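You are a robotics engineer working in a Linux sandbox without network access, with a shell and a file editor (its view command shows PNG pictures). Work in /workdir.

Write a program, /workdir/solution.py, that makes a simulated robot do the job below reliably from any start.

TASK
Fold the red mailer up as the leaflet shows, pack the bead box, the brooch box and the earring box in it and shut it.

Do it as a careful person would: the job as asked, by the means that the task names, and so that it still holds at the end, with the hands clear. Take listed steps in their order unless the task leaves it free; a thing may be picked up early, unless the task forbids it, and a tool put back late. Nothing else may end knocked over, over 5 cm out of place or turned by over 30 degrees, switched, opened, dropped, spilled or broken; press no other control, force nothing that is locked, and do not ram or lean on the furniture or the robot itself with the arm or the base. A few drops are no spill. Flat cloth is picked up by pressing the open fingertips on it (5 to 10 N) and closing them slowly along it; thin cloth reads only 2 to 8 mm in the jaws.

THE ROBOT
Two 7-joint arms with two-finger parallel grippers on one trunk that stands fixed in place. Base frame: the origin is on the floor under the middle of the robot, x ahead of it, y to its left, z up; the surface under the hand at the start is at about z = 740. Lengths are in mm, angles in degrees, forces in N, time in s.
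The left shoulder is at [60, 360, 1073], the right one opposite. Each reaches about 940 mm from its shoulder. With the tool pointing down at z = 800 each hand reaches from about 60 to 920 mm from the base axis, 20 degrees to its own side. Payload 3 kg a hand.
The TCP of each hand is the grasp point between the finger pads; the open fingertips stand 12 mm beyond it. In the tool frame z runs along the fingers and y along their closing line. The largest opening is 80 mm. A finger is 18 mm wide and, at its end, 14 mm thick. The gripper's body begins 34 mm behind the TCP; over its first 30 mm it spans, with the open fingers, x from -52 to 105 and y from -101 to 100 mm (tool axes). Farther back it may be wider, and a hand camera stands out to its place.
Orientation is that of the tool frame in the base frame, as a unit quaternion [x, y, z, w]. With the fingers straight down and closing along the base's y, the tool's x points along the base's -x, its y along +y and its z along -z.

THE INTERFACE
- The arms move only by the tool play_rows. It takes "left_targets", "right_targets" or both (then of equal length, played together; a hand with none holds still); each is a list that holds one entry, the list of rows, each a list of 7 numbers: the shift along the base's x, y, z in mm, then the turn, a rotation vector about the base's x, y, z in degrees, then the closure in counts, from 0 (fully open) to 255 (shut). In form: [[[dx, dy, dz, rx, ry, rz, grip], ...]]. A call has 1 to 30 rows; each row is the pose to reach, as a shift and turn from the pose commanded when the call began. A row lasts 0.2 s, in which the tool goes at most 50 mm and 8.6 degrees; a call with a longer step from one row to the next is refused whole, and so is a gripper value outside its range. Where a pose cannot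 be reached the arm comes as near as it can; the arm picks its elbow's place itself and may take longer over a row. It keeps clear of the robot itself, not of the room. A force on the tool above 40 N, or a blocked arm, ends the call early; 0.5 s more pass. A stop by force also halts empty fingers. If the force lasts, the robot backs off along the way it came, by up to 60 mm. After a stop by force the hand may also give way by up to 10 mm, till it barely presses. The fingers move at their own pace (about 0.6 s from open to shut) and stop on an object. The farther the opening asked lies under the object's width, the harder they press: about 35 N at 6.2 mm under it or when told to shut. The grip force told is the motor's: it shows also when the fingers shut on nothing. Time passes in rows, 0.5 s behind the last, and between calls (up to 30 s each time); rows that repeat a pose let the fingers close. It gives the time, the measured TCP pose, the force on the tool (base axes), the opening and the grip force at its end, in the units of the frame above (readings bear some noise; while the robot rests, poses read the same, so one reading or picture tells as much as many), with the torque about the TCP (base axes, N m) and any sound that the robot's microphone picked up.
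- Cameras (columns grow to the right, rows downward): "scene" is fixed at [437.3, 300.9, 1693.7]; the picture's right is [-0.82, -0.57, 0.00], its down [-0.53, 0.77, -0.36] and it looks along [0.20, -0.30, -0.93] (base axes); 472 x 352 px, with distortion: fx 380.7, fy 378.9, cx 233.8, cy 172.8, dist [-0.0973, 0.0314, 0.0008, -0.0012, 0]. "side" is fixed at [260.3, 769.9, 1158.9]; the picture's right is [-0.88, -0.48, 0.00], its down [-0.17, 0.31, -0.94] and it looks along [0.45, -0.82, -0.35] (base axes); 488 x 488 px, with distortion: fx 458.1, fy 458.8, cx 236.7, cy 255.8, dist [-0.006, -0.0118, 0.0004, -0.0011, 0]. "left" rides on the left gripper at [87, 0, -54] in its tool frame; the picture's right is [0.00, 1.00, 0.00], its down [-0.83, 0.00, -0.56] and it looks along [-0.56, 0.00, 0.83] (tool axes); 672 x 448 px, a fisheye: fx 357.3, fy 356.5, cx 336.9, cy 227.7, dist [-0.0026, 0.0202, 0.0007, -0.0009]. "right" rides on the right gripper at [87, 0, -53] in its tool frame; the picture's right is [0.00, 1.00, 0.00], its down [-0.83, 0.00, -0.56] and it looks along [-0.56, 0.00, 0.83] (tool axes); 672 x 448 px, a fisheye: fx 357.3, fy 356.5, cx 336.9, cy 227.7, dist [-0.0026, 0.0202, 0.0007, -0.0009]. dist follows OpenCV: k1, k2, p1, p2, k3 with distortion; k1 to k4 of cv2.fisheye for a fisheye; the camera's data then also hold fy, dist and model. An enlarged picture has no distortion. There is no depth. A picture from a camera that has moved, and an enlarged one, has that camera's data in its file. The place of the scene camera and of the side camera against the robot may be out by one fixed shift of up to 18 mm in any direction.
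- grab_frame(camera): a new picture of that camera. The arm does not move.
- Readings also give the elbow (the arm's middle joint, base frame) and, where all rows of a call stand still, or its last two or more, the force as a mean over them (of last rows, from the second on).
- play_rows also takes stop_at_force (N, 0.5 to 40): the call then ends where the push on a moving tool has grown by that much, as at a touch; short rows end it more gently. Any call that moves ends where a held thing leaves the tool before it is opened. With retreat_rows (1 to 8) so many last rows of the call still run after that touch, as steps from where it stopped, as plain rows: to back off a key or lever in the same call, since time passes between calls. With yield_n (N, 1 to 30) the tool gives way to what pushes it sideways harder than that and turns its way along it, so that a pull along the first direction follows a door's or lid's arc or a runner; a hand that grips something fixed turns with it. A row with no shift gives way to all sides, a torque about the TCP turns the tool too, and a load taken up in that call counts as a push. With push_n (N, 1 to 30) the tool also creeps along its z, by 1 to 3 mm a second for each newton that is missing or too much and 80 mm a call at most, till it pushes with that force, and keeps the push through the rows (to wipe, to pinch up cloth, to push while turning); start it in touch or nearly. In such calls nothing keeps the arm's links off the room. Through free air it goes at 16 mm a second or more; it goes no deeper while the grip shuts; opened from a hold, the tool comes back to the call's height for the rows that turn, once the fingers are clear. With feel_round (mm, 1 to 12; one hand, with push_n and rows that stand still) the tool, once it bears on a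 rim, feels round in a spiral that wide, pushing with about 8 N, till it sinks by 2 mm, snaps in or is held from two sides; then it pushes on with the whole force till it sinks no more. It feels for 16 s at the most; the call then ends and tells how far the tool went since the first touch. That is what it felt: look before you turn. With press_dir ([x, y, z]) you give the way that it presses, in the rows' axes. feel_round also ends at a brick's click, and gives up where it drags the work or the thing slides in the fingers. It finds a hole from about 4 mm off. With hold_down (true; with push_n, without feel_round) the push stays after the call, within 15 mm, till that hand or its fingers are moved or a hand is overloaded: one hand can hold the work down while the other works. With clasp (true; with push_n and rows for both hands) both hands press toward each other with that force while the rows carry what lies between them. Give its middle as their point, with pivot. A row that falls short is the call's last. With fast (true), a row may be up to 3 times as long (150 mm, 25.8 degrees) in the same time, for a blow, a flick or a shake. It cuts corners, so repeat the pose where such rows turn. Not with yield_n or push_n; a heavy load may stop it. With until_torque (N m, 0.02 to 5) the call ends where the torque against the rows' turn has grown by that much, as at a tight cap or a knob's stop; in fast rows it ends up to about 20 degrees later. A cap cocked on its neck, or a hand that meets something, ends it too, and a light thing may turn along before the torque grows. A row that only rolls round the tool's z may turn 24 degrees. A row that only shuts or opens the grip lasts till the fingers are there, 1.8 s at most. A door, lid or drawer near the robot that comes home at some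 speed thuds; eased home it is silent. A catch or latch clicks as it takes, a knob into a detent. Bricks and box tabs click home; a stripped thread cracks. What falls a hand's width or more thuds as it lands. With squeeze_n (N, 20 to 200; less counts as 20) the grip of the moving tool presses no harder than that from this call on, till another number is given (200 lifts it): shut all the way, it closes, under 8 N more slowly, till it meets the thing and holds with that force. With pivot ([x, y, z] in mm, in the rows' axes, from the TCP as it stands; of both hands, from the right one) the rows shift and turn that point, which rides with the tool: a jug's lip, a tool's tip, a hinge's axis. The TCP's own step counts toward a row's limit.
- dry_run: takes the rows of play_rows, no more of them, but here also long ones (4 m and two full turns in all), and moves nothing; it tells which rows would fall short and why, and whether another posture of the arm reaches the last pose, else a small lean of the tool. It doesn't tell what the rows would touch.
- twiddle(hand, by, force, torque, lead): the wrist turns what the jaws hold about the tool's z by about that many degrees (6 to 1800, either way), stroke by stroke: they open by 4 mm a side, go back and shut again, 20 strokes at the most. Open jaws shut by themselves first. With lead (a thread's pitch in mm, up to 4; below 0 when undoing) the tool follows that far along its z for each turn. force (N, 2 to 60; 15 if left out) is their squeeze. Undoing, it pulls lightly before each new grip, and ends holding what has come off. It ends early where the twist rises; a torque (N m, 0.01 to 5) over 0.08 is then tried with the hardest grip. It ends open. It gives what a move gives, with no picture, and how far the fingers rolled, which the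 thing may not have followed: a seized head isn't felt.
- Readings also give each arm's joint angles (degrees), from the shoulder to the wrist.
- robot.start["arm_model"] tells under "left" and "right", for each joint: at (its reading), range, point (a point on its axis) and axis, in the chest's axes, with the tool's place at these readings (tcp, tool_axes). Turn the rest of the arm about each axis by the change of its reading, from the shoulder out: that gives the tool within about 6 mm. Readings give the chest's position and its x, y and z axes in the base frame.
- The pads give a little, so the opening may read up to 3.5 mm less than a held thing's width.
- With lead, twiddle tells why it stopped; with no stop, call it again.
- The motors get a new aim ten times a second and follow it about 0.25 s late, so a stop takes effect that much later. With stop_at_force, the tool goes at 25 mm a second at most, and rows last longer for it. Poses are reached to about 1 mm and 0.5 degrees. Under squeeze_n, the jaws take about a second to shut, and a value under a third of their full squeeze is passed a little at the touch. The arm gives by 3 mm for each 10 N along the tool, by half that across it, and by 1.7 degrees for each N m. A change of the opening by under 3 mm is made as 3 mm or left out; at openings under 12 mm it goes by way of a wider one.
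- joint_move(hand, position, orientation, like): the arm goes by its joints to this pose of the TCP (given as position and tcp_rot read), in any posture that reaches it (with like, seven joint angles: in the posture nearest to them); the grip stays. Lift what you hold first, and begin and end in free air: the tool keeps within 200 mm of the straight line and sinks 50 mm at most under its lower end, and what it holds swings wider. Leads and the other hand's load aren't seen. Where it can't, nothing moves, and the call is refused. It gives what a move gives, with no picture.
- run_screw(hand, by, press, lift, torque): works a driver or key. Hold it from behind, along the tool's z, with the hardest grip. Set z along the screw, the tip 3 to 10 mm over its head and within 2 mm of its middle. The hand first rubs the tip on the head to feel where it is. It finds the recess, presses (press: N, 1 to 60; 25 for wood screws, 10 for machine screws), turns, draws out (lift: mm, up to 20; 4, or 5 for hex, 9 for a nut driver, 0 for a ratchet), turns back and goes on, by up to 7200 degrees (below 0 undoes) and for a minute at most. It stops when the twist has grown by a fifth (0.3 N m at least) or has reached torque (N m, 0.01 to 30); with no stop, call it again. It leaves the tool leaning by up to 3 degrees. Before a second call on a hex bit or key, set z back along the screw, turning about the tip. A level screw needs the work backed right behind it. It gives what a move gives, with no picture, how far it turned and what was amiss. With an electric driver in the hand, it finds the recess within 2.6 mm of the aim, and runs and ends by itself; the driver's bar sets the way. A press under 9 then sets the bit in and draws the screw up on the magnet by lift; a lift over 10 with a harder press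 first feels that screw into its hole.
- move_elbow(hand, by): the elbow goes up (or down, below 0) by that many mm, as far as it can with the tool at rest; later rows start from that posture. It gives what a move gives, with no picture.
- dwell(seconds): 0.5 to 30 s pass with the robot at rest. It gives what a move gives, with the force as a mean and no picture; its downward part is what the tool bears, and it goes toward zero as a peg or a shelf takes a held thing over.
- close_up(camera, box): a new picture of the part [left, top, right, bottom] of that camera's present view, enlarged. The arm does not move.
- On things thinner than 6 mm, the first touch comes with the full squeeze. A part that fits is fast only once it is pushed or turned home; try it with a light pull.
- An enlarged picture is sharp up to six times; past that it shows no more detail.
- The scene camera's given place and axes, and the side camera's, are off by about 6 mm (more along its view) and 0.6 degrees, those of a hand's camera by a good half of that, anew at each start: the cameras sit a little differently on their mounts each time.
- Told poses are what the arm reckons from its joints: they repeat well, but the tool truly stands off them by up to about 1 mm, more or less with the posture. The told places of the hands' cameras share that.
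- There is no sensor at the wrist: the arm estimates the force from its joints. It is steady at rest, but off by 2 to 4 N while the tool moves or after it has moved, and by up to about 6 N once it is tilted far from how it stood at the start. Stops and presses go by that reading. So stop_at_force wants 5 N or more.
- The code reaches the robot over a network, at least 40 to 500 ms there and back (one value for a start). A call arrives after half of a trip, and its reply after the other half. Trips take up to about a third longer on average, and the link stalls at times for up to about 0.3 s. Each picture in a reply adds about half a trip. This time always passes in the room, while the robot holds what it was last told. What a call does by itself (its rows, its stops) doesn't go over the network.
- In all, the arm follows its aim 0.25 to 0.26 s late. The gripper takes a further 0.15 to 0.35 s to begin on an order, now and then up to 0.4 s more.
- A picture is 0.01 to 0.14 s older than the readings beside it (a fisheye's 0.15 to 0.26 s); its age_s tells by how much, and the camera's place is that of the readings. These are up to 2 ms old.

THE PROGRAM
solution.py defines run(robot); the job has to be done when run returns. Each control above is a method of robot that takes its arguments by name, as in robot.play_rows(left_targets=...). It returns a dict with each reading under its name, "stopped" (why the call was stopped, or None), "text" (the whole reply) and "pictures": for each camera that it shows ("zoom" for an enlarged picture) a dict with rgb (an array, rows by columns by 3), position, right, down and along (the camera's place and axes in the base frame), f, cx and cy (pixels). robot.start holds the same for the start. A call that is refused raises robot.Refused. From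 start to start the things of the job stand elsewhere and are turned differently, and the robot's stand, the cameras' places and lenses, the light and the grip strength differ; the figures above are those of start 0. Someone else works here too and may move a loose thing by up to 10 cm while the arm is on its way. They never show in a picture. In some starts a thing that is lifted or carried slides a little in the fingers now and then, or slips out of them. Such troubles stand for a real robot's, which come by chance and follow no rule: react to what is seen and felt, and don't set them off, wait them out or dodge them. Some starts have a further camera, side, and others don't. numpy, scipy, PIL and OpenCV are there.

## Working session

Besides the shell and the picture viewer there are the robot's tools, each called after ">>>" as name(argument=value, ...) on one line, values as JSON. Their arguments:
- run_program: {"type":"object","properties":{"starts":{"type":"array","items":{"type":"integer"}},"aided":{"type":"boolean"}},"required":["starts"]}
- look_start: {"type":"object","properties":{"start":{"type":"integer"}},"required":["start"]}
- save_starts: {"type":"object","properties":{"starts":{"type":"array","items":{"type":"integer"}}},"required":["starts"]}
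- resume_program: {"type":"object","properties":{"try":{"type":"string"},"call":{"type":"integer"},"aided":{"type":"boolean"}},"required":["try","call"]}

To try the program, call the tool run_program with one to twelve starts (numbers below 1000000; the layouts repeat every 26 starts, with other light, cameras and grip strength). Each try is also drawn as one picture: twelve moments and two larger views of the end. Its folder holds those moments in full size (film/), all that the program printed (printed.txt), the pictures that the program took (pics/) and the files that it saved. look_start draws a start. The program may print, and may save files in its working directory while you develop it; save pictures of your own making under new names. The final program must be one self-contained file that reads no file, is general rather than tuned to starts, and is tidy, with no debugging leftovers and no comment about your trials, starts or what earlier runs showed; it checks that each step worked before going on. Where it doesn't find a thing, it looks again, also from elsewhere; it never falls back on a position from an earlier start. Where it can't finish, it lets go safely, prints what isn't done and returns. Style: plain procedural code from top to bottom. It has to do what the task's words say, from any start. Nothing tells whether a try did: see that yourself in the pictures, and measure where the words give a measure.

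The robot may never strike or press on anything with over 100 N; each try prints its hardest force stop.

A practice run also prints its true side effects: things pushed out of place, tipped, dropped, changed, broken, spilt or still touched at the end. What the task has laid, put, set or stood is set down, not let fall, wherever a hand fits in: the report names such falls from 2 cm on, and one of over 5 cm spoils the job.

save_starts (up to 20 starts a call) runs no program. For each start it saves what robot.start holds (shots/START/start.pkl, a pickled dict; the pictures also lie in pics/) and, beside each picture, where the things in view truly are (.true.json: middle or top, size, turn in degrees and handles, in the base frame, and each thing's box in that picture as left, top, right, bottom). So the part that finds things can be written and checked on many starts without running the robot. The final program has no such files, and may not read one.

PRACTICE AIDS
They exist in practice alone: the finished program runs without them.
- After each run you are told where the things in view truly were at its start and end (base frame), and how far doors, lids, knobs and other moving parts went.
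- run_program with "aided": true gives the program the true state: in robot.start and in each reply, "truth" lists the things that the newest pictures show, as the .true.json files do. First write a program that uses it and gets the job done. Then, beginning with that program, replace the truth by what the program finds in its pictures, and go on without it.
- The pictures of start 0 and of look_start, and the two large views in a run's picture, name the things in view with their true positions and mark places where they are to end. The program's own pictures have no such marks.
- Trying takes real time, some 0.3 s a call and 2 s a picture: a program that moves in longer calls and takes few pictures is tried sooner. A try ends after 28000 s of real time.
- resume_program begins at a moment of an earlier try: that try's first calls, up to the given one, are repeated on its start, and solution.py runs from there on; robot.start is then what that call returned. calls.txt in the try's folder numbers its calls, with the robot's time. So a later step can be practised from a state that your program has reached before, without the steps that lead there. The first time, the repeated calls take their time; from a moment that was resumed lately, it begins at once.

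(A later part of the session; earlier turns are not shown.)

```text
truly, at the end (base frame, mm): red mailer middle [573.0, -214.0, 741.0], turned -95.0 degrees; bead box middle [573.0, -168.0, 751.0], turned -4.0 degrees; red mailer inside top [577.0, -215.0, 743.0], turned -95.0 degrees; brooch box middle [567.0, -253.0, 751.0], turned -95.0 degrees; earring box middle [573.0, -208.0, 751.0], turned 176.0 degrees; red mailer right wall top middle [566.0, -299.0, 805.0], turned to 88.1 degrees (shut 90.0, open 0.0); red mailer left wall top middle [580.0, -129.0, 804.0], turned to 94.1 degrees (shut 90.0, open 0.0); red mailer right outer wall middle [566.0, -303.0, 773.0], turned to 89.6 degrees (shut 90.0, open 0.0); narrow plywood board middle [674.0, 104.0, 743.0], turned -103.0 degrees; red mailer right front ear middle [537.0, -297.0, 772.0], turned to 89.4 degrees (shut 90.0, open 0.0); red mailer right lid wing middle [568.0, -291.0, 781.0], turned to 90.2 degrees (shut 90.0, open 0.0); red mailer right inner wall middle [566.0, -295.0, 774.0], turned to 91.2 degrees (shut 90.0, open 0.0); red mailer right back ear middle [594.0, -302.0, 771.0], turned to 89.5 degrees (shut 90.0, open 0.0); red mailer left outer wall middle [580.0, -126.0, 773.0], turned to 89.6 degrees (shut 90.0, open 0.0); red mailer left front ear middle [551.0, -127.0, 772.0], turned to 89.4 degrees (shut 90.0, open 0.0); red mailer left lid wing middle [580.0, -139.0, 781.0], turned to 93.1 degrees (shut 90.0, open 0.0)
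truly, parts that move: red mailer right wall top turns from 90 (shut) to 0 (open) degrees: -0 at the start, -0.5 to 91 on the way, 88.1 at the end; red mailer right outer wall turns from 90 (shut) to 0 (open) degrees: -0 at the start, -1.2 to 90.4 on the way, 89.6 at the end; red mailer right inner wall turns from 90 (shut) to 0 (open) degrees: -0 at the start, -0 to 111.6 on the way, 91.2 at the end; red mailer right front ear turns from 90 (shut) to 0 (open) degrees: -0 at the start, -13.6 to 132.1 on the way, 89.4 at the end; red mailer right back ear turns from 90 (shut) to 0 (open) degrees: 0 at the start, -14.1 to 134.8 on the way, 89.5 at the end; red mailer front wall turns from 90 (shut) to 0 (open) degrees: 0 at the start, 0 to 143 on the way, 89.5 at the end; red mailer back wall turns from 90 (shut) to 0 (open) degrees: -0 at the start, -0 to 142.9 on the way, 90.9 at the end; red mailer right lid wing turns from 90 (shut) to 0 (open) degrees: 0 at the start, -1.3 to 161.5 on the way, 90.2 at the end
The mailer is folded, packed and shut.

start 150: the program ran to its end; ended at 956 s after 415 calls; force stops 0; side effects: none; picture: runs/037_start150/film.png
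truly, at the start (base frame, mm): red mailer middle [578.0, -207.0, 741.0], turned -83.0 degrees; bead box middle [727.0, 42.0, 754.0], turned 176.0 degrees; red mailer inside top [582.0, -207.0, 743.0], turned -83.0 degrees; brooch box middle [739.0, 119.0, 754.0], turned 171.0 degrees; earring box middle [750.0, 196.0, 754.0], turned 167.0 degrees; red mailer right front ear middle [509.0, -324.0, 741.0], turned to -0.0 degrees (shut 90.0, open 0.0); red mailer front wall middle [496.0, -217.0, 741.0], turned to 0.0 degrees (shut 90.0, open 0.0); red mailer right outer wall middle [592.0, -327.0, 741.0], turned to -0.0 degrees (shut 90.0, open 0.0); red mailer right wall top middle [596.0, -361.0, 741.0], turned to -0.0 degrees (shut 90.0, open 0.0); red mailer right inner wall middle [600.0, -395.0, 741.0], turned to -0.0 degrees (shut 90.0, open 0.0); red mailer left front ear middle [485.0, -110.0, 741.0], turned to -0.0 degrees (shut 90.0, open 0.0); red mailer right back ear middle [671.0, -305.0, 741.0], turned to 0.0 degrees (shut 90.0, open 0.0); red mailer back wall middle [661.0, -198.0, 741.0], turned to -0.0 degrees (shut 90.0, open 0.0); narrow plywood board middle [739.0, 119.0, 743.0], turned 171.0 degrees; red mailer left outer wall middle [564.0, -88.0, 741.0], turned to -0.0 degrees (shut 90.0, open 0.0); red mailer left wall top middle [560.0, -54.0, 741.0], turned to -0.0 degrees (shut 90.0, open 0.0)
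truly, at the end (base frame, mm): red mailer middle [576.0, -195.0, 741.0], turned -96.0 degrees; bead box middle [578.0, -148.0, 751.0], turned 174.0 degrees; red mailer inside top [580.0, -195.0, 743.0], turned -96.0 degrees; brooch box middle [569.0, -233.0, 751.0], turned 172.0 degrees; earring box middle [574.0, -186.0, 751.0], turned 173.0 degrees; red mailer right wall top middle [567.0, -280.0, 805.0], turned to 88.2 degrees (shut 90.0, open 0.0); red mailer left wall top middle [586.0, -110.0, 804.0], turned to 94.3 degrees (shut 90.0, open 0.0); red mailer right outer wall middle [567.0, -283.0, 773.0], turned to 89.6 degrees (shut 90.0, open 0.0); red mailer left outer wall middle [586.0, -107.0, 773.0], turned to 89.6 degrees (shut 90.0, open 0.0); red mailer right front ear middle [538.0, -276.0, 772.0], turned to 89.4 degrees (shut 90.0, open 0.0); red mailer right lid wing middle [569.0, -270.0, 781.0], turned to 94.5 degrees (shut 90.0, open 0.0); red mailer right inner wall middle [568.0, -276.0, 774.0], turned to 91.2 degrees (shut 90.0, open 0.0); red mailer left front ear middle [557.0, -107.0, 772.0], turned to 89.4 degrees (shut 90.0, open 0.0); red mailer left lid wing middle [586.0, -120.0, 781.0], turned to 94.5 degrees (shut 90.0, open 0.0); red mailer right back ear middle [595.0, -283.0, 771.0], turned to 89.5 degrees (shut 90.0, open 0.0); red mailer left inner wall middle [585.0, -114.0, 773.0], turned to 85.1 degrees (shut 90.0, open 0.0)
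truly, parts that move: red mailer right front ear turns from 90 (shut) to 0 (open) degrees: -0 at the start, -12.5 to 133.5 on the way, 89.4 at the end; red mailer front wall turns from 90 (shut) to 0 (open) degrees: 0 at the start, 0 to 142.5 on the way, 89.3 at the end; red mailer right outer wall turns from 90 (shut) to 0 (open) degrees: -0 at the start, -1 to 90.4 on the way, 89.6 at the end; red mailer right wall top turns from 90 (shut) to 0 (open) degrees: -0 at the start, -0.6 to 91.1 on the way, 88.2 at the end; red mailer right inner wall turns from 90 (shut) to 0 (open) degrees: -0 at the start, -0 to 111.4 on the way, 91.2 at the end; red mailer left front ear turns from 90 (shut) to 0 (open) degrees: -0 at the start, -12.5 to 137.2 on the way, 89.4 at the end; red mailer right back ear turns from 90 (shut) to 0 (open) degrees: 0 at the start, -12.2 to 137.1 on the way, 89.5 at the end; red mailer back wall turns from 90 (shut) to 0 (open) degrees: -0 at the start, -0 to 142.1 on the way, 91 at the end
The mailer is folded, packed and shut.

start 132: the program ran to its end; ended at 1067 s after 433 calls; force stops 0; side effects: none; picture: runs/037_start132/film.png
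truly, at the start (base frame, mm): red mailer middle [618.0, -208.0, 741.0], turned -133.0 degrees; bead box middle [713.0, 137.0, 754.0], turned -70.0 degrees; red mailer inside top [621.0, -211.0, 743.0], turned -133.0 degrees; brooch box middle [638.0, 116.0, 754.0], turned -75.0 degrees; earring box middle [563.0, 96.0, 754.0], turned -79.0 degrees; red mailer right outer wall middle [536.0, -296.0, 741.0], turned to -0.0 degrees (shut 90.0, open 0.0); red mailer right wall top middle [512.0, -321.0, 741.0], turned to -0.0 degrees (shut 90.0, open 0.0); red mailer right front ear middle [485.0, -231.0, 741.0], turned to -0.0 degrees (shut 90.0, open 0.0); red mailer right back ear middle [604.0, -342.0, 741.0], turned to 0.0 degrees (shut 90.0, open 0.0); narrow plywood board middle [638.0, 116.0, 743.0], turned -75.0 degrees; red mailer right inner wall middle [489.0, -346.0, 741.0], turned to -0.0 degrees (shut 90.0, open 0.0); red mailer front wall middle [558.0, -151.0, 741.0], turned to 0.0 degrees (shut 90.0, open 0.0); red mailer back wall middle [679.0, -265.0, 741.0], turned to -0.0 degrees (shut 90.0, open 0.0); red mailer right lid wing middle [670.0, -393.0, 741.0], turned to 0.0 degrees (shut 90.0, open 0.0); red mailer lid middle [738.0, -320.0, 741.0], turned to -0.0 degrees (shut 90.0, open 0.0); red mailer left outer wall middle [700.0, -120.0, 741.0], turned to -0.0 degrees (shut 90.0, open 0.0)
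truly, at the end (base frame, mm): red mailer middle [562.0, -188.0, 741.0], turned -96.0 degrees; bead box middle [564.0, -141.0, 751.0], turned -6.0 degrees; red mailer inside top [566.0, -188.0, 743.0], turned -96.0 degrees; brooch box middle [555.0, -227.0, 751.0], turned -96.0 degrees; earring box middle [559.0, -180.0, 751.0], turned -6.0 degrees; red mailer right wall top middle [553.0, -273.0, 805.0], turned to 88.6 degrees (shut 90.0, open 0.0); narrow plywood board middle [639.0, 116.0, 743.0], turned -75.0 degrees; red mailer left wall top middle [571.0, -103.0, 804.0], turned to 94.1 degrees (shut 90.0, open 0.0); red mailer right outer wall middle [552.0, -276.0, 773.0], turned to 89.6 degrees (shut 90.0, open 0.0); red mailer right front ear middle [524.0, -269.0, 772.0], turned to 89.4 degrees (shut 90.0, open 0.0); red mailer right lid wing middle [555.0, -262.0, 782.0], turned to 96.5 degrees (shut 90.0, open 0.0); red mailer right inner wall middle [553.0, -269.0, 774.0], turned to 90.8 degrees (shut 90.0, open 0.0); red mailer left outer wall middle [571.0, -100.0, 773.0], turned to 89.6 degrees (shut 90.0, open 0.0); red mailer right back ear middle [581.0, -275.0, 771.0], turned to 89.5 degrees (shut 90.0, open 0.0); red mailer left front ear middle [542.0, -100.0, 772.0], turned to 89.4 degrees (shut 90.0, open 0.0); red mailer left lid wing middle [570.0, -114.0, 782.0], turned to 97.8 degrees (shut 90.0, open 0.0)
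truly, parts that move: red mailer right outer wall turns from 90 (shut) to 0 (open) degrees: -0 at the start, -0.5 to 90.4 on the way, 89.6 at the end; red mailer right wall top turns from 90 (shut) to 0 (open) degrees: -0 at the start, -0.6 to 91.5 on the way, 88.6 at the end; red mailer right front ear turns from 90 (shut) to 0 (open) degrees: -0 at the start, -12.6 to 131.2 on the way, 89.4 at the end; red mailer right back ear turns from 90 (shut) to 0 (open) degrees: 0 at the start, -14.5 to 134 on the way, 89.5 at the end; red mailer right inner wall turns from 90 (shut) to 0 (open) degrees: -0 at the start, -0.1 to 114.7 on the way, 90.8 at the end; red mailer front wall turns from 90 (shut) to 0 (open) degrees: 0 at the start, 0 to 142.5 on the way, 89.5 at the end; red mailer back wall turns from 90 (shut) to 0 (open) degrees: -0 at the start, -0 to 143.1 on the way, 90.9 at the end; red mailer right lid wing turns from 90 (shut) to 0 (open) degrees: 0 at the start, -1.4 to 163.1 on the way, 96.5 at the end
The mailer is folded, packed and shut.

start 142: the program ran to its end; ended at 959 s after 451 calls; force stops 0; side effects: none; picture: runs/037_start142/film.png
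truly, at the start (base frame, mm): red mailer middle [620.0, -257.0, 741.0], turned -82.0 degrees; bead box middle [625.0, 37.0, 754.0], turned -167.0 degrees; red mailer inside top [624.0, -256.0, 743.0], turned -82.0 degrees; brooch box middle [614.0, 115.0, 754.0], turned -172.0 degrees; earring box middle [602.0, 192.0, 754.0], turned -176.0 degrees; red mailer front wall middle [538.0, -268.0, 741.0], turned to 0.0 degrees (shut 90.0, open 0.0); red mailer right front ear middle [553.0, -374.0, 741.0], turned to -0.0 degrees (shut 90.0, open 0.0); red mailer right outer wall middle [636.0, -376.0, 741.0], turned to -0.0 degrees (shut 90.0, open 0.0); red mailer right wall top middle [641.0, -410.0, 741.0], turned to -0.0 degrees (shut 90.0, open 0.0); red mailer right inner wall middle [645.0, -444.0, 741.0], turned to -0.0 degrees (shut 90.0, open 0.0); red mailer back wall middle [702.0, -245.0, 741.0], turned to -0.0 degrees (shut 90.0, open 0.0); red mailer right back ear middle [715.0, -352.0, 741.0], turned to 0.0 degrees (shut 90.0, open 0.0); red mailer left front ear middle [524.0, -161.0, 741.0], turned to -0.0 degrees (shut 90.0, open 0.0); red mailer left outer wall middle [603.0, -138.0, 741.0], turned to -0.0 degrees (shut 90.0, open 0.0); narrow plywood board middle [614.0, 115.0, 743.0], turned -172.0 degrees; red mailer left back ear middle [686.0, -139.0, 741.0], turned to 0.0 degrees (shut 90.0, open 0.0)
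truly, at the end (base frame, mm): red mailer middle [568.0, -187.0, 741.0], turned -95.0 degrees; bead box middle [570.0, -141.0, 751.0], turned 175.0 degrees; red mailer inside top [572.0, -188.0, 743.0], turned -95.0 degrees; brooch box middle [560.0, -225.0, 751.0], turned 175.0 degrees; earring box middle [564.0, -181.0, 751.0], turned 175.0 degrees; narrow plywood board middle [614.0, 114.0, 743.0], turned -172.0 degrees; red mailer right wall top middle [561.0, -272.0, 805.0], turned to 88.2 degrees (shut 90.0, open 0.0); red mailer left wall top middle [574.0, -102.0, 804.0], turned to 94.3 degrees (shut 90.0, open 0.0); red mailer right outer wall middle [561.0, -276.0, 773.0], turned to 89.6 degrees (shut 90.0, open 0.0); red mailer right front ear middle [532.0, -270.0, 772.0], turned to 89.4 degrees (shut 90.0, open 0.0); red mailer left outer wall middle [575.0, -99.0, 773.0], turned to 89.6 degrees (shut 90.0, open 0.0); red mailer right inner wall middle [561.0, -268.0, 774.0], turned to 91.1 degrees (shut 90.0, open 0.0); red mailer right lid wing middle [563.0, -261.0, 781.0], turned to 98.9 degrees (shut 90.0, open 0.0); red mailer left front ear middle [545.0, -100.0, 772.0], turned to 89.4 degrees (shut 90.0, open 0.0); red mailer right back ear middle [589.0, -274.0, 771.0], turned to 89.5 degrees (shut 90.0, open 0.0); red mailer left inner wall middle [574.0, -106.0, 773.0], turned to 85.1 degrees (shut 90.0, open 0.0)
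truly, parts that move: red mailer front wall turns from 90 (shut) to 0 (open) degrees: 0 at the start, 0 to 140.8 on the way, 89.4 at the end; red mailer right front ear turns from 90 (shut) to 0 (open) degrees: -0 at the start, -8.3 to 131.5 on the way, 89.4 at the end; red mailer right outer wall turns from 90 (shut) to 0 (open) degrees: -0 at the start, -0.5 to 90.4 on the way, 89.6 at the end; red mailer right wall top turns from 90 (shut) to 0 (open) degrees: -0 at the start, -0.6 to 91.1 on the way, 88.2 at the end; red mailer right inner wall turns from 90 (shut) to 0 (open) degrees: -0 at the start, -0 to 111.8 on the way, 91.1 at the end; red mailer back wall turns from 90 (shut) to 0 (open) degrees: -0 at the start, -0 to 142.6 on the way, 90.9 at the end; red mailer right back ear turns from 90 (shut) to 0 (open) degrees: 0 at the start, -13.5 to 134.7 on the way, 89.5 at the end; red mailer left front ear turns from 90 (shut) to 0 (open) degrees: -0 at the start, -8.3 to 131.8 on the way, 89.4 at the end
Trouble: the right wing does not stay in.
The mailer is folded, packed and shut.

start 148: the program ran to its end; ended at 734 s after 323 calls; force stops 0; side effects: order box front is still touched; order box left side is still touched; order box left inner is still touched; picture: runs/037_start148/film.png
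truly, at the start (base frame, mm): red mailer middle [509.0, -101.0, 741.0], turned -127.0 degrees; bead box middle [732.0, 210.0, 754.0], turned 44.0 degrees; red mailer inside top [512.0, -104.0, 743.0], turned -127.0 degrees; brooch box middle [782.0, 150.0, 754.0], turned 39.0 degrees; earring box middle [831.0, 89.0, 754.0], turned 35.0 degrees; red mailer right lid wing middle [580.0, -280.0, 741.0], turned to 0.0 degrees (shut 90.0, open 0.0); red mailer right back ear middle [510.0, -236.0, 741.0], turned to 0.0 degrees (shut 90.0, open 0.0); red mailer lid middle [640.0, -200.0, 741.0], turned to -0.0 degrees (shut 90.0, open 0.0); red mailer back wall middle [575.0, -151.0, 741.0], turned to -0.0 degrees (shut 90.0, open 0.0); red mailer tuck flap middle [703.0, -247.0, 741.0], turned to -0.0 degrees (shut 90.0, open 0.0); blue cloth middle [635.0, -406.0, 757.0], its own corners [[666.0, -460.0, 741.0], [755.0, -405.0, 746.0], [558.0, -382.0, 743.0], [542.0, -483.0, 741.0]], 29% lying open; red mailer right outer wall middle [437.0, -197.0, 741.0], turned to -0.0 degrees (shut 90.0, open 0.0); red mailer right wall top middle [416.0, -225.0, 741.0], turned to -0.0 degrees (shut 90.0, open 0.0); red mailer right inner wall middle [396.0, -252.0, 741.0], turned to -0.0 degrees (shut 90.0, open 0.0); red mailer left lid wing middle [700.0, -120.0, 741.0], turned to 0.0 degrees (shut 90.0, open 0.0); red mailer left back ear middle [639.0, -64.0, 741.0], turned to 0.0 degrees (shut 90.0, open 0.0)
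truly, at the end (base frame, mm): red mailer middle [558.0, -100.0, 741.0], turned -100.0 degrees; bead box middle [732.0, 210.0, 754.0], turned 44.0 degrees; red mailer inside top [562.0, -100.0, 743.0], turned -100.0 degrees; brooch box middle [782.0, 150.0, 754.0], turned 39.0 degrees; earring box middle [831.0, 89.0, 754.0], turned 35.0 degrees; red mailer left wall top middle [572.0, -15.0, 805.0], turned to 80.7 degrees (shut 90.0, open 0.0); red mailer left inner wall middle [567.0, -49.0, 807.0], turned to 7.4 degrees (shut 90.0, open 0.0); red mailer right front ear middle [515.0, -179.0, 772.0], turned to 89.4 degrees (shut 90.0, open 0.0); red mailer left outer wall middle [573.0, -12.0, 773.0], turned to 89.4 degrees (shut 90.0, open 0.0); red mailer left front ear middle [544.0, -11.0, 772.0], turned to 89.4 degrees (shut 90.0, open 0.0); red mailer right wall top middle [544.0, -184.0, 805.0], turned to 89.0 degrees (shut 90.0, open 0.0); red mailer right inner wall middle [544.0, -180.0, 774.0], turned to 90.4 degrees (shut 90.0, open 0.0); red mailer left back ear middle [601.0, -21.0, 772.0], turned to 89.4 degrees (shut 90.0, open 0.0); red mailer right outer wall middle [543.0, -187.0, 773.0], turned to 89.5 degrees (shut 90.0, open 0.0); red mailer front wall middle [507.0, -91.0, 773.0], turned to 90.1 degrees (shut 90.0, open 0.0); red mailer left lid wing middle [628.0, -10.0, 854.0], turned to 0.5 degrees (shut 90.0, open 0.0)
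truly, parts that move: red mailer right lid wing turns from 90 (shut) to 0 (open) degrees: 0 at the start, 0 to 0.8 on the way, 0.5 at the end; red mailer right back ear turns from 90 (shut) to 0 (open) degrees: 0 at the start, -15.7 to 131.6 on the way, 89.4 at the end; red mailer lid turns from 90 (shut) to 0 (open) degrees: -0 at the start, -0.1 to 7.5 on the way, 0.2 at the end; red mailer back wall turns from 90 (shut) to 0 (open) degrees: -0 at the start, -0 to 143.4 on the way, 88.6 at the end; red mailer tuck flap turns from 90 (shut) to 0 (open) degrees: -0 at the start, -0 to 3 on the way, 0.8 at the end; red mailer right outer wall turns from 90 (shut) to 0 (open) degrees: -0 at the start, -0 to 90.4 on the way, 89.5 at the end; red mailer right wall top turns from 90 (shut) to 0 (open) degrees: -0 at the start, -0.5 to 89.9 on the way, 89 at the end; red mailer right inner wall turns from 90 (shut) to 0 (open) degrees: -0 at the start, -0 to 110.7 on the way, 90.4 at the end
Trouble: a pose is out of reach.
Trouble: a pose is out of reach.

start 152: the program ran to its end; ended at 303 s after 153 calls; force stops 0; side effects: order box is still touched; order box back is still touched; picture: runs/037_start152/film.png
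truly, at the start (base frame, mm): red mailer middle [600.0, -195.0, 741.0], turned -125.0 degrees; bead box middle [542.0, 91.0, 754.0], turned 118.0 degrees; red mailer inside top [603.0, -197.0, 743.0], turned -125.0 degrees; brooch box middle [614.0, 121.0, 754.0], turned 113.0 degrees; earring box middle [686.0, 151.0, 754.0], turned 108.0 degrees; narrow plywood board middle [614.0, 121.0, 743.0], turned 113.0 degrees; red mailer right front ear middle [472.0, -237.0, 741.0], turned to -0.0 degrees (shut 90.0, open 0.0); red mailer right outer wall middle [532.0, -294.0, 741.0], turned to -0.0 degrees (shut 90.0, open 0.0); red mailer right wall top middle [512.0, -323.0, 741.0], turned to -0.0 degrees (shut 90.0, open 0.0); red mailer front wall middle [532.0, -148.0, 741.0], turned to 0.0 degrees (shut 90.0, open 0.0); red mailer right inner wall middle [493.0, -350.0, 741.0], turned to -0.0 degrees (shut 90.0, open 0.0); red mailer right back ear middle [606.0, -330.0, 741.0], turned to 0.0 degrees (shut 90.0, open 0.0); mailer leaflet middle [918.0, 114.0, 873.0], turned -90.0 degrees; red mailer back wall middle [668.0, -242.0, 741.0], turned to -0.0 degrees (shut 90.0, open 0.0); red mailer left inner wall middle [707.0, -40.0, 741.0], turned to -0.0 degrees (shut 90.0, open 0.0); yellow clay slug middle [608.0, 445.0, 752.0], turned -90.0 degrees
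truly, at the end (base frame, mm): red mailer middle [603.0, -193.0, 741.0], turned -125.0 degrees; bead box middle [542.0, 91.0, 754.0], turned 118.0 degrees; red mailer inside top [606.0, -195.0, 743.0], turned -125.0 degrees; brooch box middle [614.0, 121.0, 754.0], turned 113.0 degrees; earring box middle [686.0, 151.0, 754.0], turned 108.0 degrees; red mailer right back ear middle [609.0, -328.0, 742.0], turned to 0.2 degrees (shut 90.0, open 0.0); red mailer back wall middle [672.0, -240.0, 741.0], turned to 0.0 degrees (shut 90.0, open 0.0); red mailer front wall middle [535.0, -146.0, 742.0], turned to 0.0 degrees (shut 90.0, open 0.0); red mailer left front ear middle [597.0, -58.0, 742.0], turned to -0.0 degrees (shut 90.0, open 0.0); red mailer right outer wall middle [535.0, -292.0, 742.0], turned to 0.1 degrees (shut 90.0, open 0.0); red mailer right lid wing middle [681.0, -369.0, 742.0], turned to 0.1 degrees (shut 90.0, open 0.0); red mailer lid middle [738.0, -287.0, 741.0], turned to 0.0 degrees (shut 90.0, open 0.0); red mailer right wall top middle [515.0, -320.0, 742.0], turned to -0.0 degrees (shut 90.0, open 0.0); red mailer left outer wall middle [672.0, -94.0, 742.0], turned to -0.0 degrees (shut 90.0, open 0.0); red mailer left wall top middle [691.0, -66.0, 742.0], turned to -0.0 degrees (shut 90.0, open 0.0); red mailer right inner wall middle [496.0, -348.0, 742.0], turned to -0.0 degrees (shut 90.0, open 0.0)
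truly, parts that move: red mailer right front ear turns from 90 (shut) to 0 (open) degrees: -0 at the start, -0 to -0 on the way, 0 at the end; red mailer right outer wall turns from 90 (shut) to 0 (open) degrees: -0 at the start, -0 to 0.1 on the way, 0.1 at the end; red mailer right wall top turns from 90 (shut) to 0 (open) degrees: -0 at the start, -0 to -0 on the way, -0 at the end; red mailer front wall turns from 90 (shut) to 0 (open) degrees: 0 at the start, 0 to 0 on the way, 0 at the end; red mailer right inner wall turns from 90 (shut) to 0 (open) degrees: -0 at the start, -0 to -0 on the way, -0 at the end; red mailer right back ear turns from 90 (shut) to 0 (open) degrees: 0 at the start, 0 to 0.2 on the way, 0.2 at the end; red mailer back wall turns from 90 (shut) to 0 (open) degrees: -0 at the start, -0 to -0 on the way, 0 at the end; red mailer left inner wall turns from 90 (shut) to 0 (open) degrees: -0 at the start, -0 to -0 on the way, -0 at the end
Trouble: the front wall is not in the jaws.
Trouble: the front wall is not in the jaws.

start 135: the program ran to its end; ended at 968 s after 429 calls; force stops 0; side effects: none; picture: runs/037_start135/film.png
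truly, at the start (base frame, mm): red mailer middle [635.0, -174.0, 742.0], turned -131.0 degrees; bead box middle [707.0, 108.0, 754.0], turned -148.0 degrees; red mailer inside top [638.0, -177.0, 743.0], turned -131.0 degrees; brooch box middle [671.0, 177.0, 754.0], turned -152.0 degrees; earring box middle [634.0, 246.0, 754.0], turned -157.0 degrees; red mailer right outer wall middle [557.0, -265.0, 742.0], turned to -0.0 degrees (shut 90.0, open 0.0); red mailer right wall top middle [534.0, -292.0, 742.0], turned to 0.0 degrees (shut 90.0, open 0.0); red mailer right front ear middle [503.0, -202.0, 742.0], turned to -0.0 degrees (shut 90.0, open 0.0); red mailer right inner wall middle [512.0, -317.0, 742.0], turned to 0.0 degrees (shut 90.0, open 0.0); red mailer right back ear middle [626.0, -309.0, 742.0], turned to -0.0 degrees (shut 90.0, open 0.0); red mailer front wall middle [572.0, -120.0, 742.0], turned to 0.0 degrees (shut 90.0, open 0.0); red mailer back wall middle [698.0, -229.0, 742.0], turned to 0.1 degrees (shut 90.0, open 0.0); narrow plywood board middle [671.0, 177.0, 743.0], turned -152.0 degrees; red mailer right lid wing middle [694.0, -357.0, 742.0], turned to -0.0 degrees (shut 90.0, open 0.0); red mailer lid middle [759.0, -282.0, 742.0], turned to 0.2 degrees (shut 90.0, open 0.0); red mailer left front ear middle [643.0, -40.0, 742.0], turned to 0.0 degrees (shut 90.0, open 0.0)
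truly, at the end (base frame, mm): red mailer middle [566.0, -188.0, 741.0], turned -95.0 degrees; bead box middle [567.0, -141.0, 751.0], turned 176.0 degrees; red mailer inside top [570.0, -188.0, 743.0], turned -95.0 degrees; brooch box middle [559.0, -230.0, 751.0], turned -95.0 degrees; earring box middle [565.0, -181.0, 751.0], turned 176.0 degrees; red mailer right wall top middle [559.0, -273.0, 805.0], turned to 88.6 degrees (shut 90.0, open 0.0); red mailer left wall top middle [573.0, -103.0, 804.0], turned to 93.8 degrees (shut 90.0, open 0.0); red mailer right outer wall middle [559.0, -276.0, 773.0], turned to 89.6 degrees (shut 90.0, open 0.0); red mailer right front ear middle [530.0, -270.0, 772.0], turned to 89.4 degrees (shut 90.0, open 0.0); red mailer right inner wall middle [559.0, -269.0, 774.0], turned to 90.8 degrees (shut 90.0, open 0.0); red mailer right lid wing middle [561.0, -262.0, 780.0], turned to 95.1 degrees (shut 90.0, open 0.0); red mailer right back ear middle [588.0, -275.0, 771.0], turned to 89.5 degrees (shut 90.0, open 0.0); red mailer left outer wall middle [573.0, -99.0, 773.0], turned to 89.6 degrees (shut 90.0, open 0.0); red mailer left front ear middle [544.0, -101.0, 772.0], turned to 89.4 degrees (shut 90.0, open 0.0); red mailer left lid wing middle [573.0, -113.0, 780.0], turned to 95.3 degrees (shut 90.0, open 0.0); red mailer left inner wall middle [572.0, -107.0, 773.0], turned to 85.5 degrees (shut 90.0, open 0.0)
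truly, parts that move: red mailer right outer wall turns from 90 (shut) to 0 (open) degrees: -0 at the start, -1.1 to 90.4 on the way, 89.6 at the end; red mailer right wall top turns from 90 (shut) to 0 (open) degrees: 0 at the start, -0.6 to 91.2 on the way, 88.6 at the end; red mailer right front ear turns from 90 (shut) to 0 (open) degrees: -0 at the start, -12.3 to 134.8 on the way, 89.4 at the end; red mailer right inner wall turns from 90 (shut) to 0 (open) degrees: 0 at the start, 0 to 111.6 on the way, 90.8 at the end; red mailer right back ear turns from 90 (shut) to 0 (open) degrees: -0 at the start, -13.2 to 135.3 on the way, 89.5 at the end; red mailer front wall turns from 90 (shut) to 0 (open) degrees: 0 at the start, 0 to 142.4 on the way, 89.5 at the end; red mailer back wall turns from 90 (shut) to 0 (open) degrees: 0.1 at the start, 0 to 142.5 on the way, 90.8 at the end; red mailer right lid wing turns from 90 (shut) to 0 (open) degrees: -0 at the start, -1 to 163.2 on the way, 95.1 at the end
The mailer is folded, packed and shut.
```

```bash
cd /workdir/runs; for s in 136 148; do echo == $s; sed -n '/^4 /,$p' 037_start$s/log.txt | grep -v "^    seat\|saw " | cut -c1-235; done; echo == 152; cut -c1-220 037_start152/log.txt
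```

```text
== 136
4 build_side_wall (1,) c157 t359
  look r  c160 t365 M0.3,-0.1,-0.0 Lfe=81 Lbe=77 Rfe=79 Rbe=81
  look r Ro c175 t403 M0.0,0.6,-0.0 F=90 B=76 Lfe=81 Lbe=76 Rfe=86 Rbe=82
  ! c188 t427 roll_flap<g right hand out of reach, approached as far as the arm can: row 1 (row 1: the arm would meet the other arm; short by 2.0 mm and 5.0 degrees)
  ! c189 t428 roll_flap<g right hand out of reach, approached as far as the arm can: row 1 (row 1: the arm would meet the other arm; short by 2.0 mm and 4.0 degrees)
  ! c190 t429 roll_flap<g right hand out of reach, approached as far as the arm can: row 1 (row 1: the arm would meet the other arm; short by 2.0 mm and 4.0 degrees)
  ! c191 t429 roll_flap<g right hand out of reach, approached as far as the arm can: row 1 (row 1: the arm would meet the other arm; short by 2.0 mm and 4.0 degrees)
  ! c192 t430 roll_flap<g right hand out of reach, approached as far as the arm can: row 1 (row 1: the arm would meet the other arm; short by 2.0 mm and 4.0 degrees)
  TROUBLE a pose is out of reach
  trouble c192 t430 M1.0,-0.2,0.2 F=90 B=82 Lfe=81 Lbe=76 Rfe=90 Rbe=90 Ro=90 Rt=82 Ri=17
  recover
  look lr F,B,lid,tuck c208 t458 M3.0,0.3,-0.3 Rfe=81 Ro=50 Rt=46 Ri=6
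  look r  c211 t465 M0.4,-0.2,-0.4 F=84 B=81 Rfe=81 Rbe=82 Ro=50 Rt=46 Ri=6
  ! c229 t498 roll_flap<g right hand out of reach, approached as far as the arm can: row 2 (row 2: the arm would meet the other arm; short by 3.0 mm and 7.0 degrees)
  ! c230 t499 roll_flap<g right hand out of reach, approached as far as the arm can: row 1 (row 1: the arm would meet the other arm; short by 2.0 mm and 4.0 degrees)
  ! c231 t500 roll_flap<g right hand out of reach, approached as far as the arm can: row 1 (row 1: the arm would meet the other arm; short by 2.0 mm and 4.0 degrees)
  ! c232 t500 roll_flap<g right hand out of reach, approached as far as the arm can: row 1 (row 1: the arm would meet the other arm; short by 2.0 mm and 4.0 degrees)
  ! c233 t501 roll_flap<g right hand out of reach, approached as far as the arm can: row 1 (row 1: the arm would meet the other arm; short by 2.0 mm and 4.0 degrees)
  TROUBLE a pose is out of reach
  trouble c233 t501 M-1.1,0.6,0.3 F=90 B=81 Lfe=81 Lbe=76 Rfe=89 Rbe=90 Ro=88 Rt=84 Ri=19
  recover
  look lr F,B,lid,tuck c249 t529 M-1.2,0.3,0.6 Rfe=81 Ro=50 Rt=49 Ri=8
  look r  c252 t536 M-0.0,-0.2,-0.3 F=84 B=80 Rfe=81 Rbe=82 Ro=50 Rt=49 Ri=8
  ! c270 t573 roll_flap<g right hand out of reach, approached as far as the arm can: row 2 (row 2: the arm would meet the other arm; short by 2.0 mm and 5.0 degrees)
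  ! c271 t574 roll_flap<g right hand out of reach, approached as far as the arm can: row 1 (row 1: the arm would meet the other arm; short by 2.0 mm and 3.0 degrees)
  ! c272 t574 roll_flap<g right hand out of reach, approached as far as the arm can: row 1 (row 1: the arm would meet the other arm; short by 2.0 mm and 3.0 degrees)
  ! c273 t575 roll_flap<g right hand out of reach, approached as far as the arm can: row 1 (row 1: the arm would meet the other arm; short by 2.0 mm and 3.0 degrees)
  ! c274 t576 roll_flap<g right hand out of reach, approached as far as the arm can: row 1 (row 1: the arm would meet the other arm; short by 2.0 mm and 3.0 degrees)
  TROUBLE a pose is out of reach
  trouble c274 t576 M-1.1,0.3,0.5 F=90 B=82 Lfe=81 Lbe=76 Rfe=89 Rbe=89 Ro=88 Rt=84 Ri=21
GUARD
  end c275 t576 M-1.1,0.3,0.5 F=90 B=82 Lfe=81 Lbe=76 Rfe=89 Rbe=89 Ro=88 Rt=84 Ri=20
cpu 39 wall 1670
== 148
4 build_side_wall (1,) c154 t393
  look r  c157 t399 M-1.5,-1.0,-0.3 Lfe=78 Lbe=78 Rfe=76 Rbe=78
  look r Ro c172 t441 M-2.1,0.3,-0.0 F=90 B=72 Lfe=78 Lbe=77 Rfe=86 Rbe=78
  roll_flap c186 t471 M-0.9,-0.7,0.1 F=90 B=82 Lfe=78 Lbe=77 Rfe=90 Rbe=90 Ro=90 Rt=75 Ri=68
  ! c205 t503 logged<astride heard: click
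  seat c207 t507 M0.4,-0.5,0.1 F=88 B=89 Lbe=77 Rfe=90 Rbe=90 Ro=90 Rt=90 Ri=90
  look r Ro c216 t525 M0.8,-0.8,-0.4 Lfe=78 Lbe=77 Rfe=89 Ro=90 Rt=90
5 build_side_wall (-1,) c216 t525
  look l  c219 t531 M-1.2,0.1,-0.0 F=88 Lfe=78 Rfe=89 Rbe=89 Ro=90 Rt=90 Ri=90
  look l Lo c234 t569 M-1.1,0.0,-0.1 F=90 B=88 Lfe=86 Lbe=84 Rfe=89 Rbe=89 Ro=90 Rt=89 Ri=90
  ! c243 t591 roll_flap<g left hand out of reach, approached as far as the arm can: row 3 (row 3: the arm would meet the other arm; short by 2.0 mm and 4.0 degrees)
  ! c244 t592 roll_flap<g left hand out of reach, approached as far as the arm can: row 1 (row 1: the arm would meet the other arm; short by 2.0 mm and 4.0 degrees)
  ! c245 t593 roll_flap<g left hand out of reach, approached as far as the arm can: row 1 (row 1: the arm would meet the other arm; short by 2.0 mm and 4.0 degrees)
  ! c246 t594 roll_flap<g left hand out of reach, approached as far as the arm can: row 1 (row 1: the arm would meet the other arm; short by 2.0 mm and 4.0 degrees)
  ! c247 t595 roll_flap<g left hand out of reach, approached as far as the arm can: row 1 (row 1: the arm would meet the other arm; short by 2.0 mm and 4.0 degrees)
  TROUBLE a pose is out of reach
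  trouble c247 t595 M-2.5,-2.7,1.1 F=90 Lfe=90 Lbe=90 Lo=90 Lt=79 Li=9 Rfe=89 Ro=90 Rt=89 Ri=90
  recover
  look lr F,B,lid,tuck c263 t625 M-2.5,-3.4,1.5 Lt=45
  look l  c266 t632 M-0.9,-1.0,0.3 F=90 B=88 Lfe=86 Lbe=85 Lo=50 Lt=45 Rt=89
  ! c280 t659 roll_flap<g left hand out of reach, approached as far as the arm can: row 3 (row 3: the arm would meet the other arm; short by 2.0 mm and 4.0 degrees)
  ! c281 t660 roll_flap<g left hand out of reach, approached as far as the arm can: row 1 (row 1: the arm would meet the other arm; short by 2.0 mm and 4.0 degrees)
  ! c282 t661 roll_flap<g left hand out of reach, approached as far as the arm can: row 1 (row 1: the arm would meet the other arm; short by 2.0 mm and 4.0 degrees)
  ! c283 t662 roll_flap<g left hand out of reach, approached as far as the arm can: row 1 (row 1: the arm would meet the other arm; short by 2.0 mm and 4.0 degrees)
  ! c284 t663 roll_flap<g left hand out of reach, approached as far as the arm can: row 1 (row 1: the arm would meet the other arm; short by 2.0 mm and 4.0 degrees)
  TROUBLE a pose is out of reach
  trouble c284 t663 M0.4,0.3,-0.3 F=90 Lfe=90 Lbe=90 Lo=90 Lt=80 Li=8 Rfe=89 Ro=90 Rt=89 Ri=90
  recover
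  look lr F,B,lid,tuck c300 t693 M0.6,-0.1,0.2 Lt=46
  look l  c303 t700 M-1.0,-0.9,0.3 F=90 B=88 Lfe=86 Lbe=85 Lo=50 Lt=46 Rt=89
  ! c317 t729 roll_flap<g left hand out of reach, approached as far as the arm can: row 3 (row 3: the arm would meet the other arm; short by 2.0 mm and 4.0 degrees)
  ! c318 t730 roll_flap<g left hand out of reach, approached as far as the arm can: row 1 (row 1: the arm would meet the other arm; short by 2.0 mm and 4.0 degrees)
  ! c319 t731 roll_flap<g left hand out of reach, approached as far as the arm can: row 1 (row 1: the arm would meet the other arm; short by 2.0 mm and 4.0 degrees)
  ! c320 t732 roll_flap<g left hand out of reach, approached as far as the arm can: row 1 (row 1: the arm would meet the other arm; short by 2.0 mm and 4.0 degrees)
  ! c321 t732 roll_flap<g left hand out of reach, approached as far as the arm can: row 1 (row 1: the arm would meet the other arm; short by 2.0 mm and 4.0 degrees)
  TROUBLE a pose is out of reach
  trouble c321 t732 M0.6,-0.2,-0.2 F=90 Lfe=89 Lbe=89 Lo=89 Lt=81 Li=7 Rfe=89 Ro=90 Rt=89 Ri=90
GUARD
  end c322 t732 M0.6,-0.2,-0.2 F=90 Lfe=89 Lbe=89 Lo=89 Lt=81 Li=7 Rfe=89 Ro=90 Rt=89 Ri=90
cpu 43 wall 2115
== 152
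wall 111
0 find_blank () c0 t0
  boxes ea:q1.00,4.2,-1.5,-1 br:q1.00,3.1,-0.7,-1 be:q0.91,3.2,-0.7,-1
  blank c20 t44 M-1.2,-0.3,0.4 
  z 750.9 at [ 599. -196. -125.] work [ 575. -235.  -95.] mounts [1.5, 10.9, -11.2, -0.3, -0.5, -0.0, 0.5, 10.7, -1.4, -0.0, -0.3, 0.1]
1 start_folding () c22 t44
  press right load 27 unl 1 n5 [46.8, 61.5, -3.1] F[7, -5, 26] w77.2 g0
  look l  c32 t76 M-1.6,0.0,0.3 
       saw 0.93 err 0.5,-1.1,-0.4 
  pry_front_up c49 t107 M-1.3,1.5,0.3 
  TROUBLE the front wall is not in the jaws
  trouble c54 t114 M-1.2,1.4,0.4 
  recover
  look lr F,B,lid,tuck c70 t149 M-1.6,1.2,0.1 
       saw 0.96 err 3.0,-0.2,0.2 
  press right load 27 unl -0 n5 [47.1, 61.6, -2.9] F[8, -5, 26] w77.2 g0
  look l  c80 t170 M-3.7,1.0,0.1 
       saw 0.93 err 0.2,-1.1,-0.2 Rfe=-5/0 Rbe=-4/0
  pry_front_up c97 t200 M-0.5,1.2,0.1 
  TROUBLE the front wall is not in the jaws
  trouble c102 t207 M-0.6,1.2,0.1 
  recover
  look lr F,B,lid,tuck c118 t240 M-0.8,0.5,-0.1 
       saw 0.94 err 2.6,0.3,0.2 
  press right load 27 unl -0 n6 [46.5, 61.1, -3.1] F[6, -4, 25] w77.2 g0
  look l  c129 t264 M-2.6,0.4,0.0 
       saw 0.92 err -1.0,-0.6,-0.1 Rfe=-6/0 Rbe=-5/0
  pry_front_up c146 t295 M0.5,0.7,0.4 
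  TROUBLE the front wall is not in the jaws
  trouble c151 t302 M0.2,0.8,0.4 
GUARD
  end c152 t302 M0.2,0.8,0.4 
cpu 29 wall 758
```

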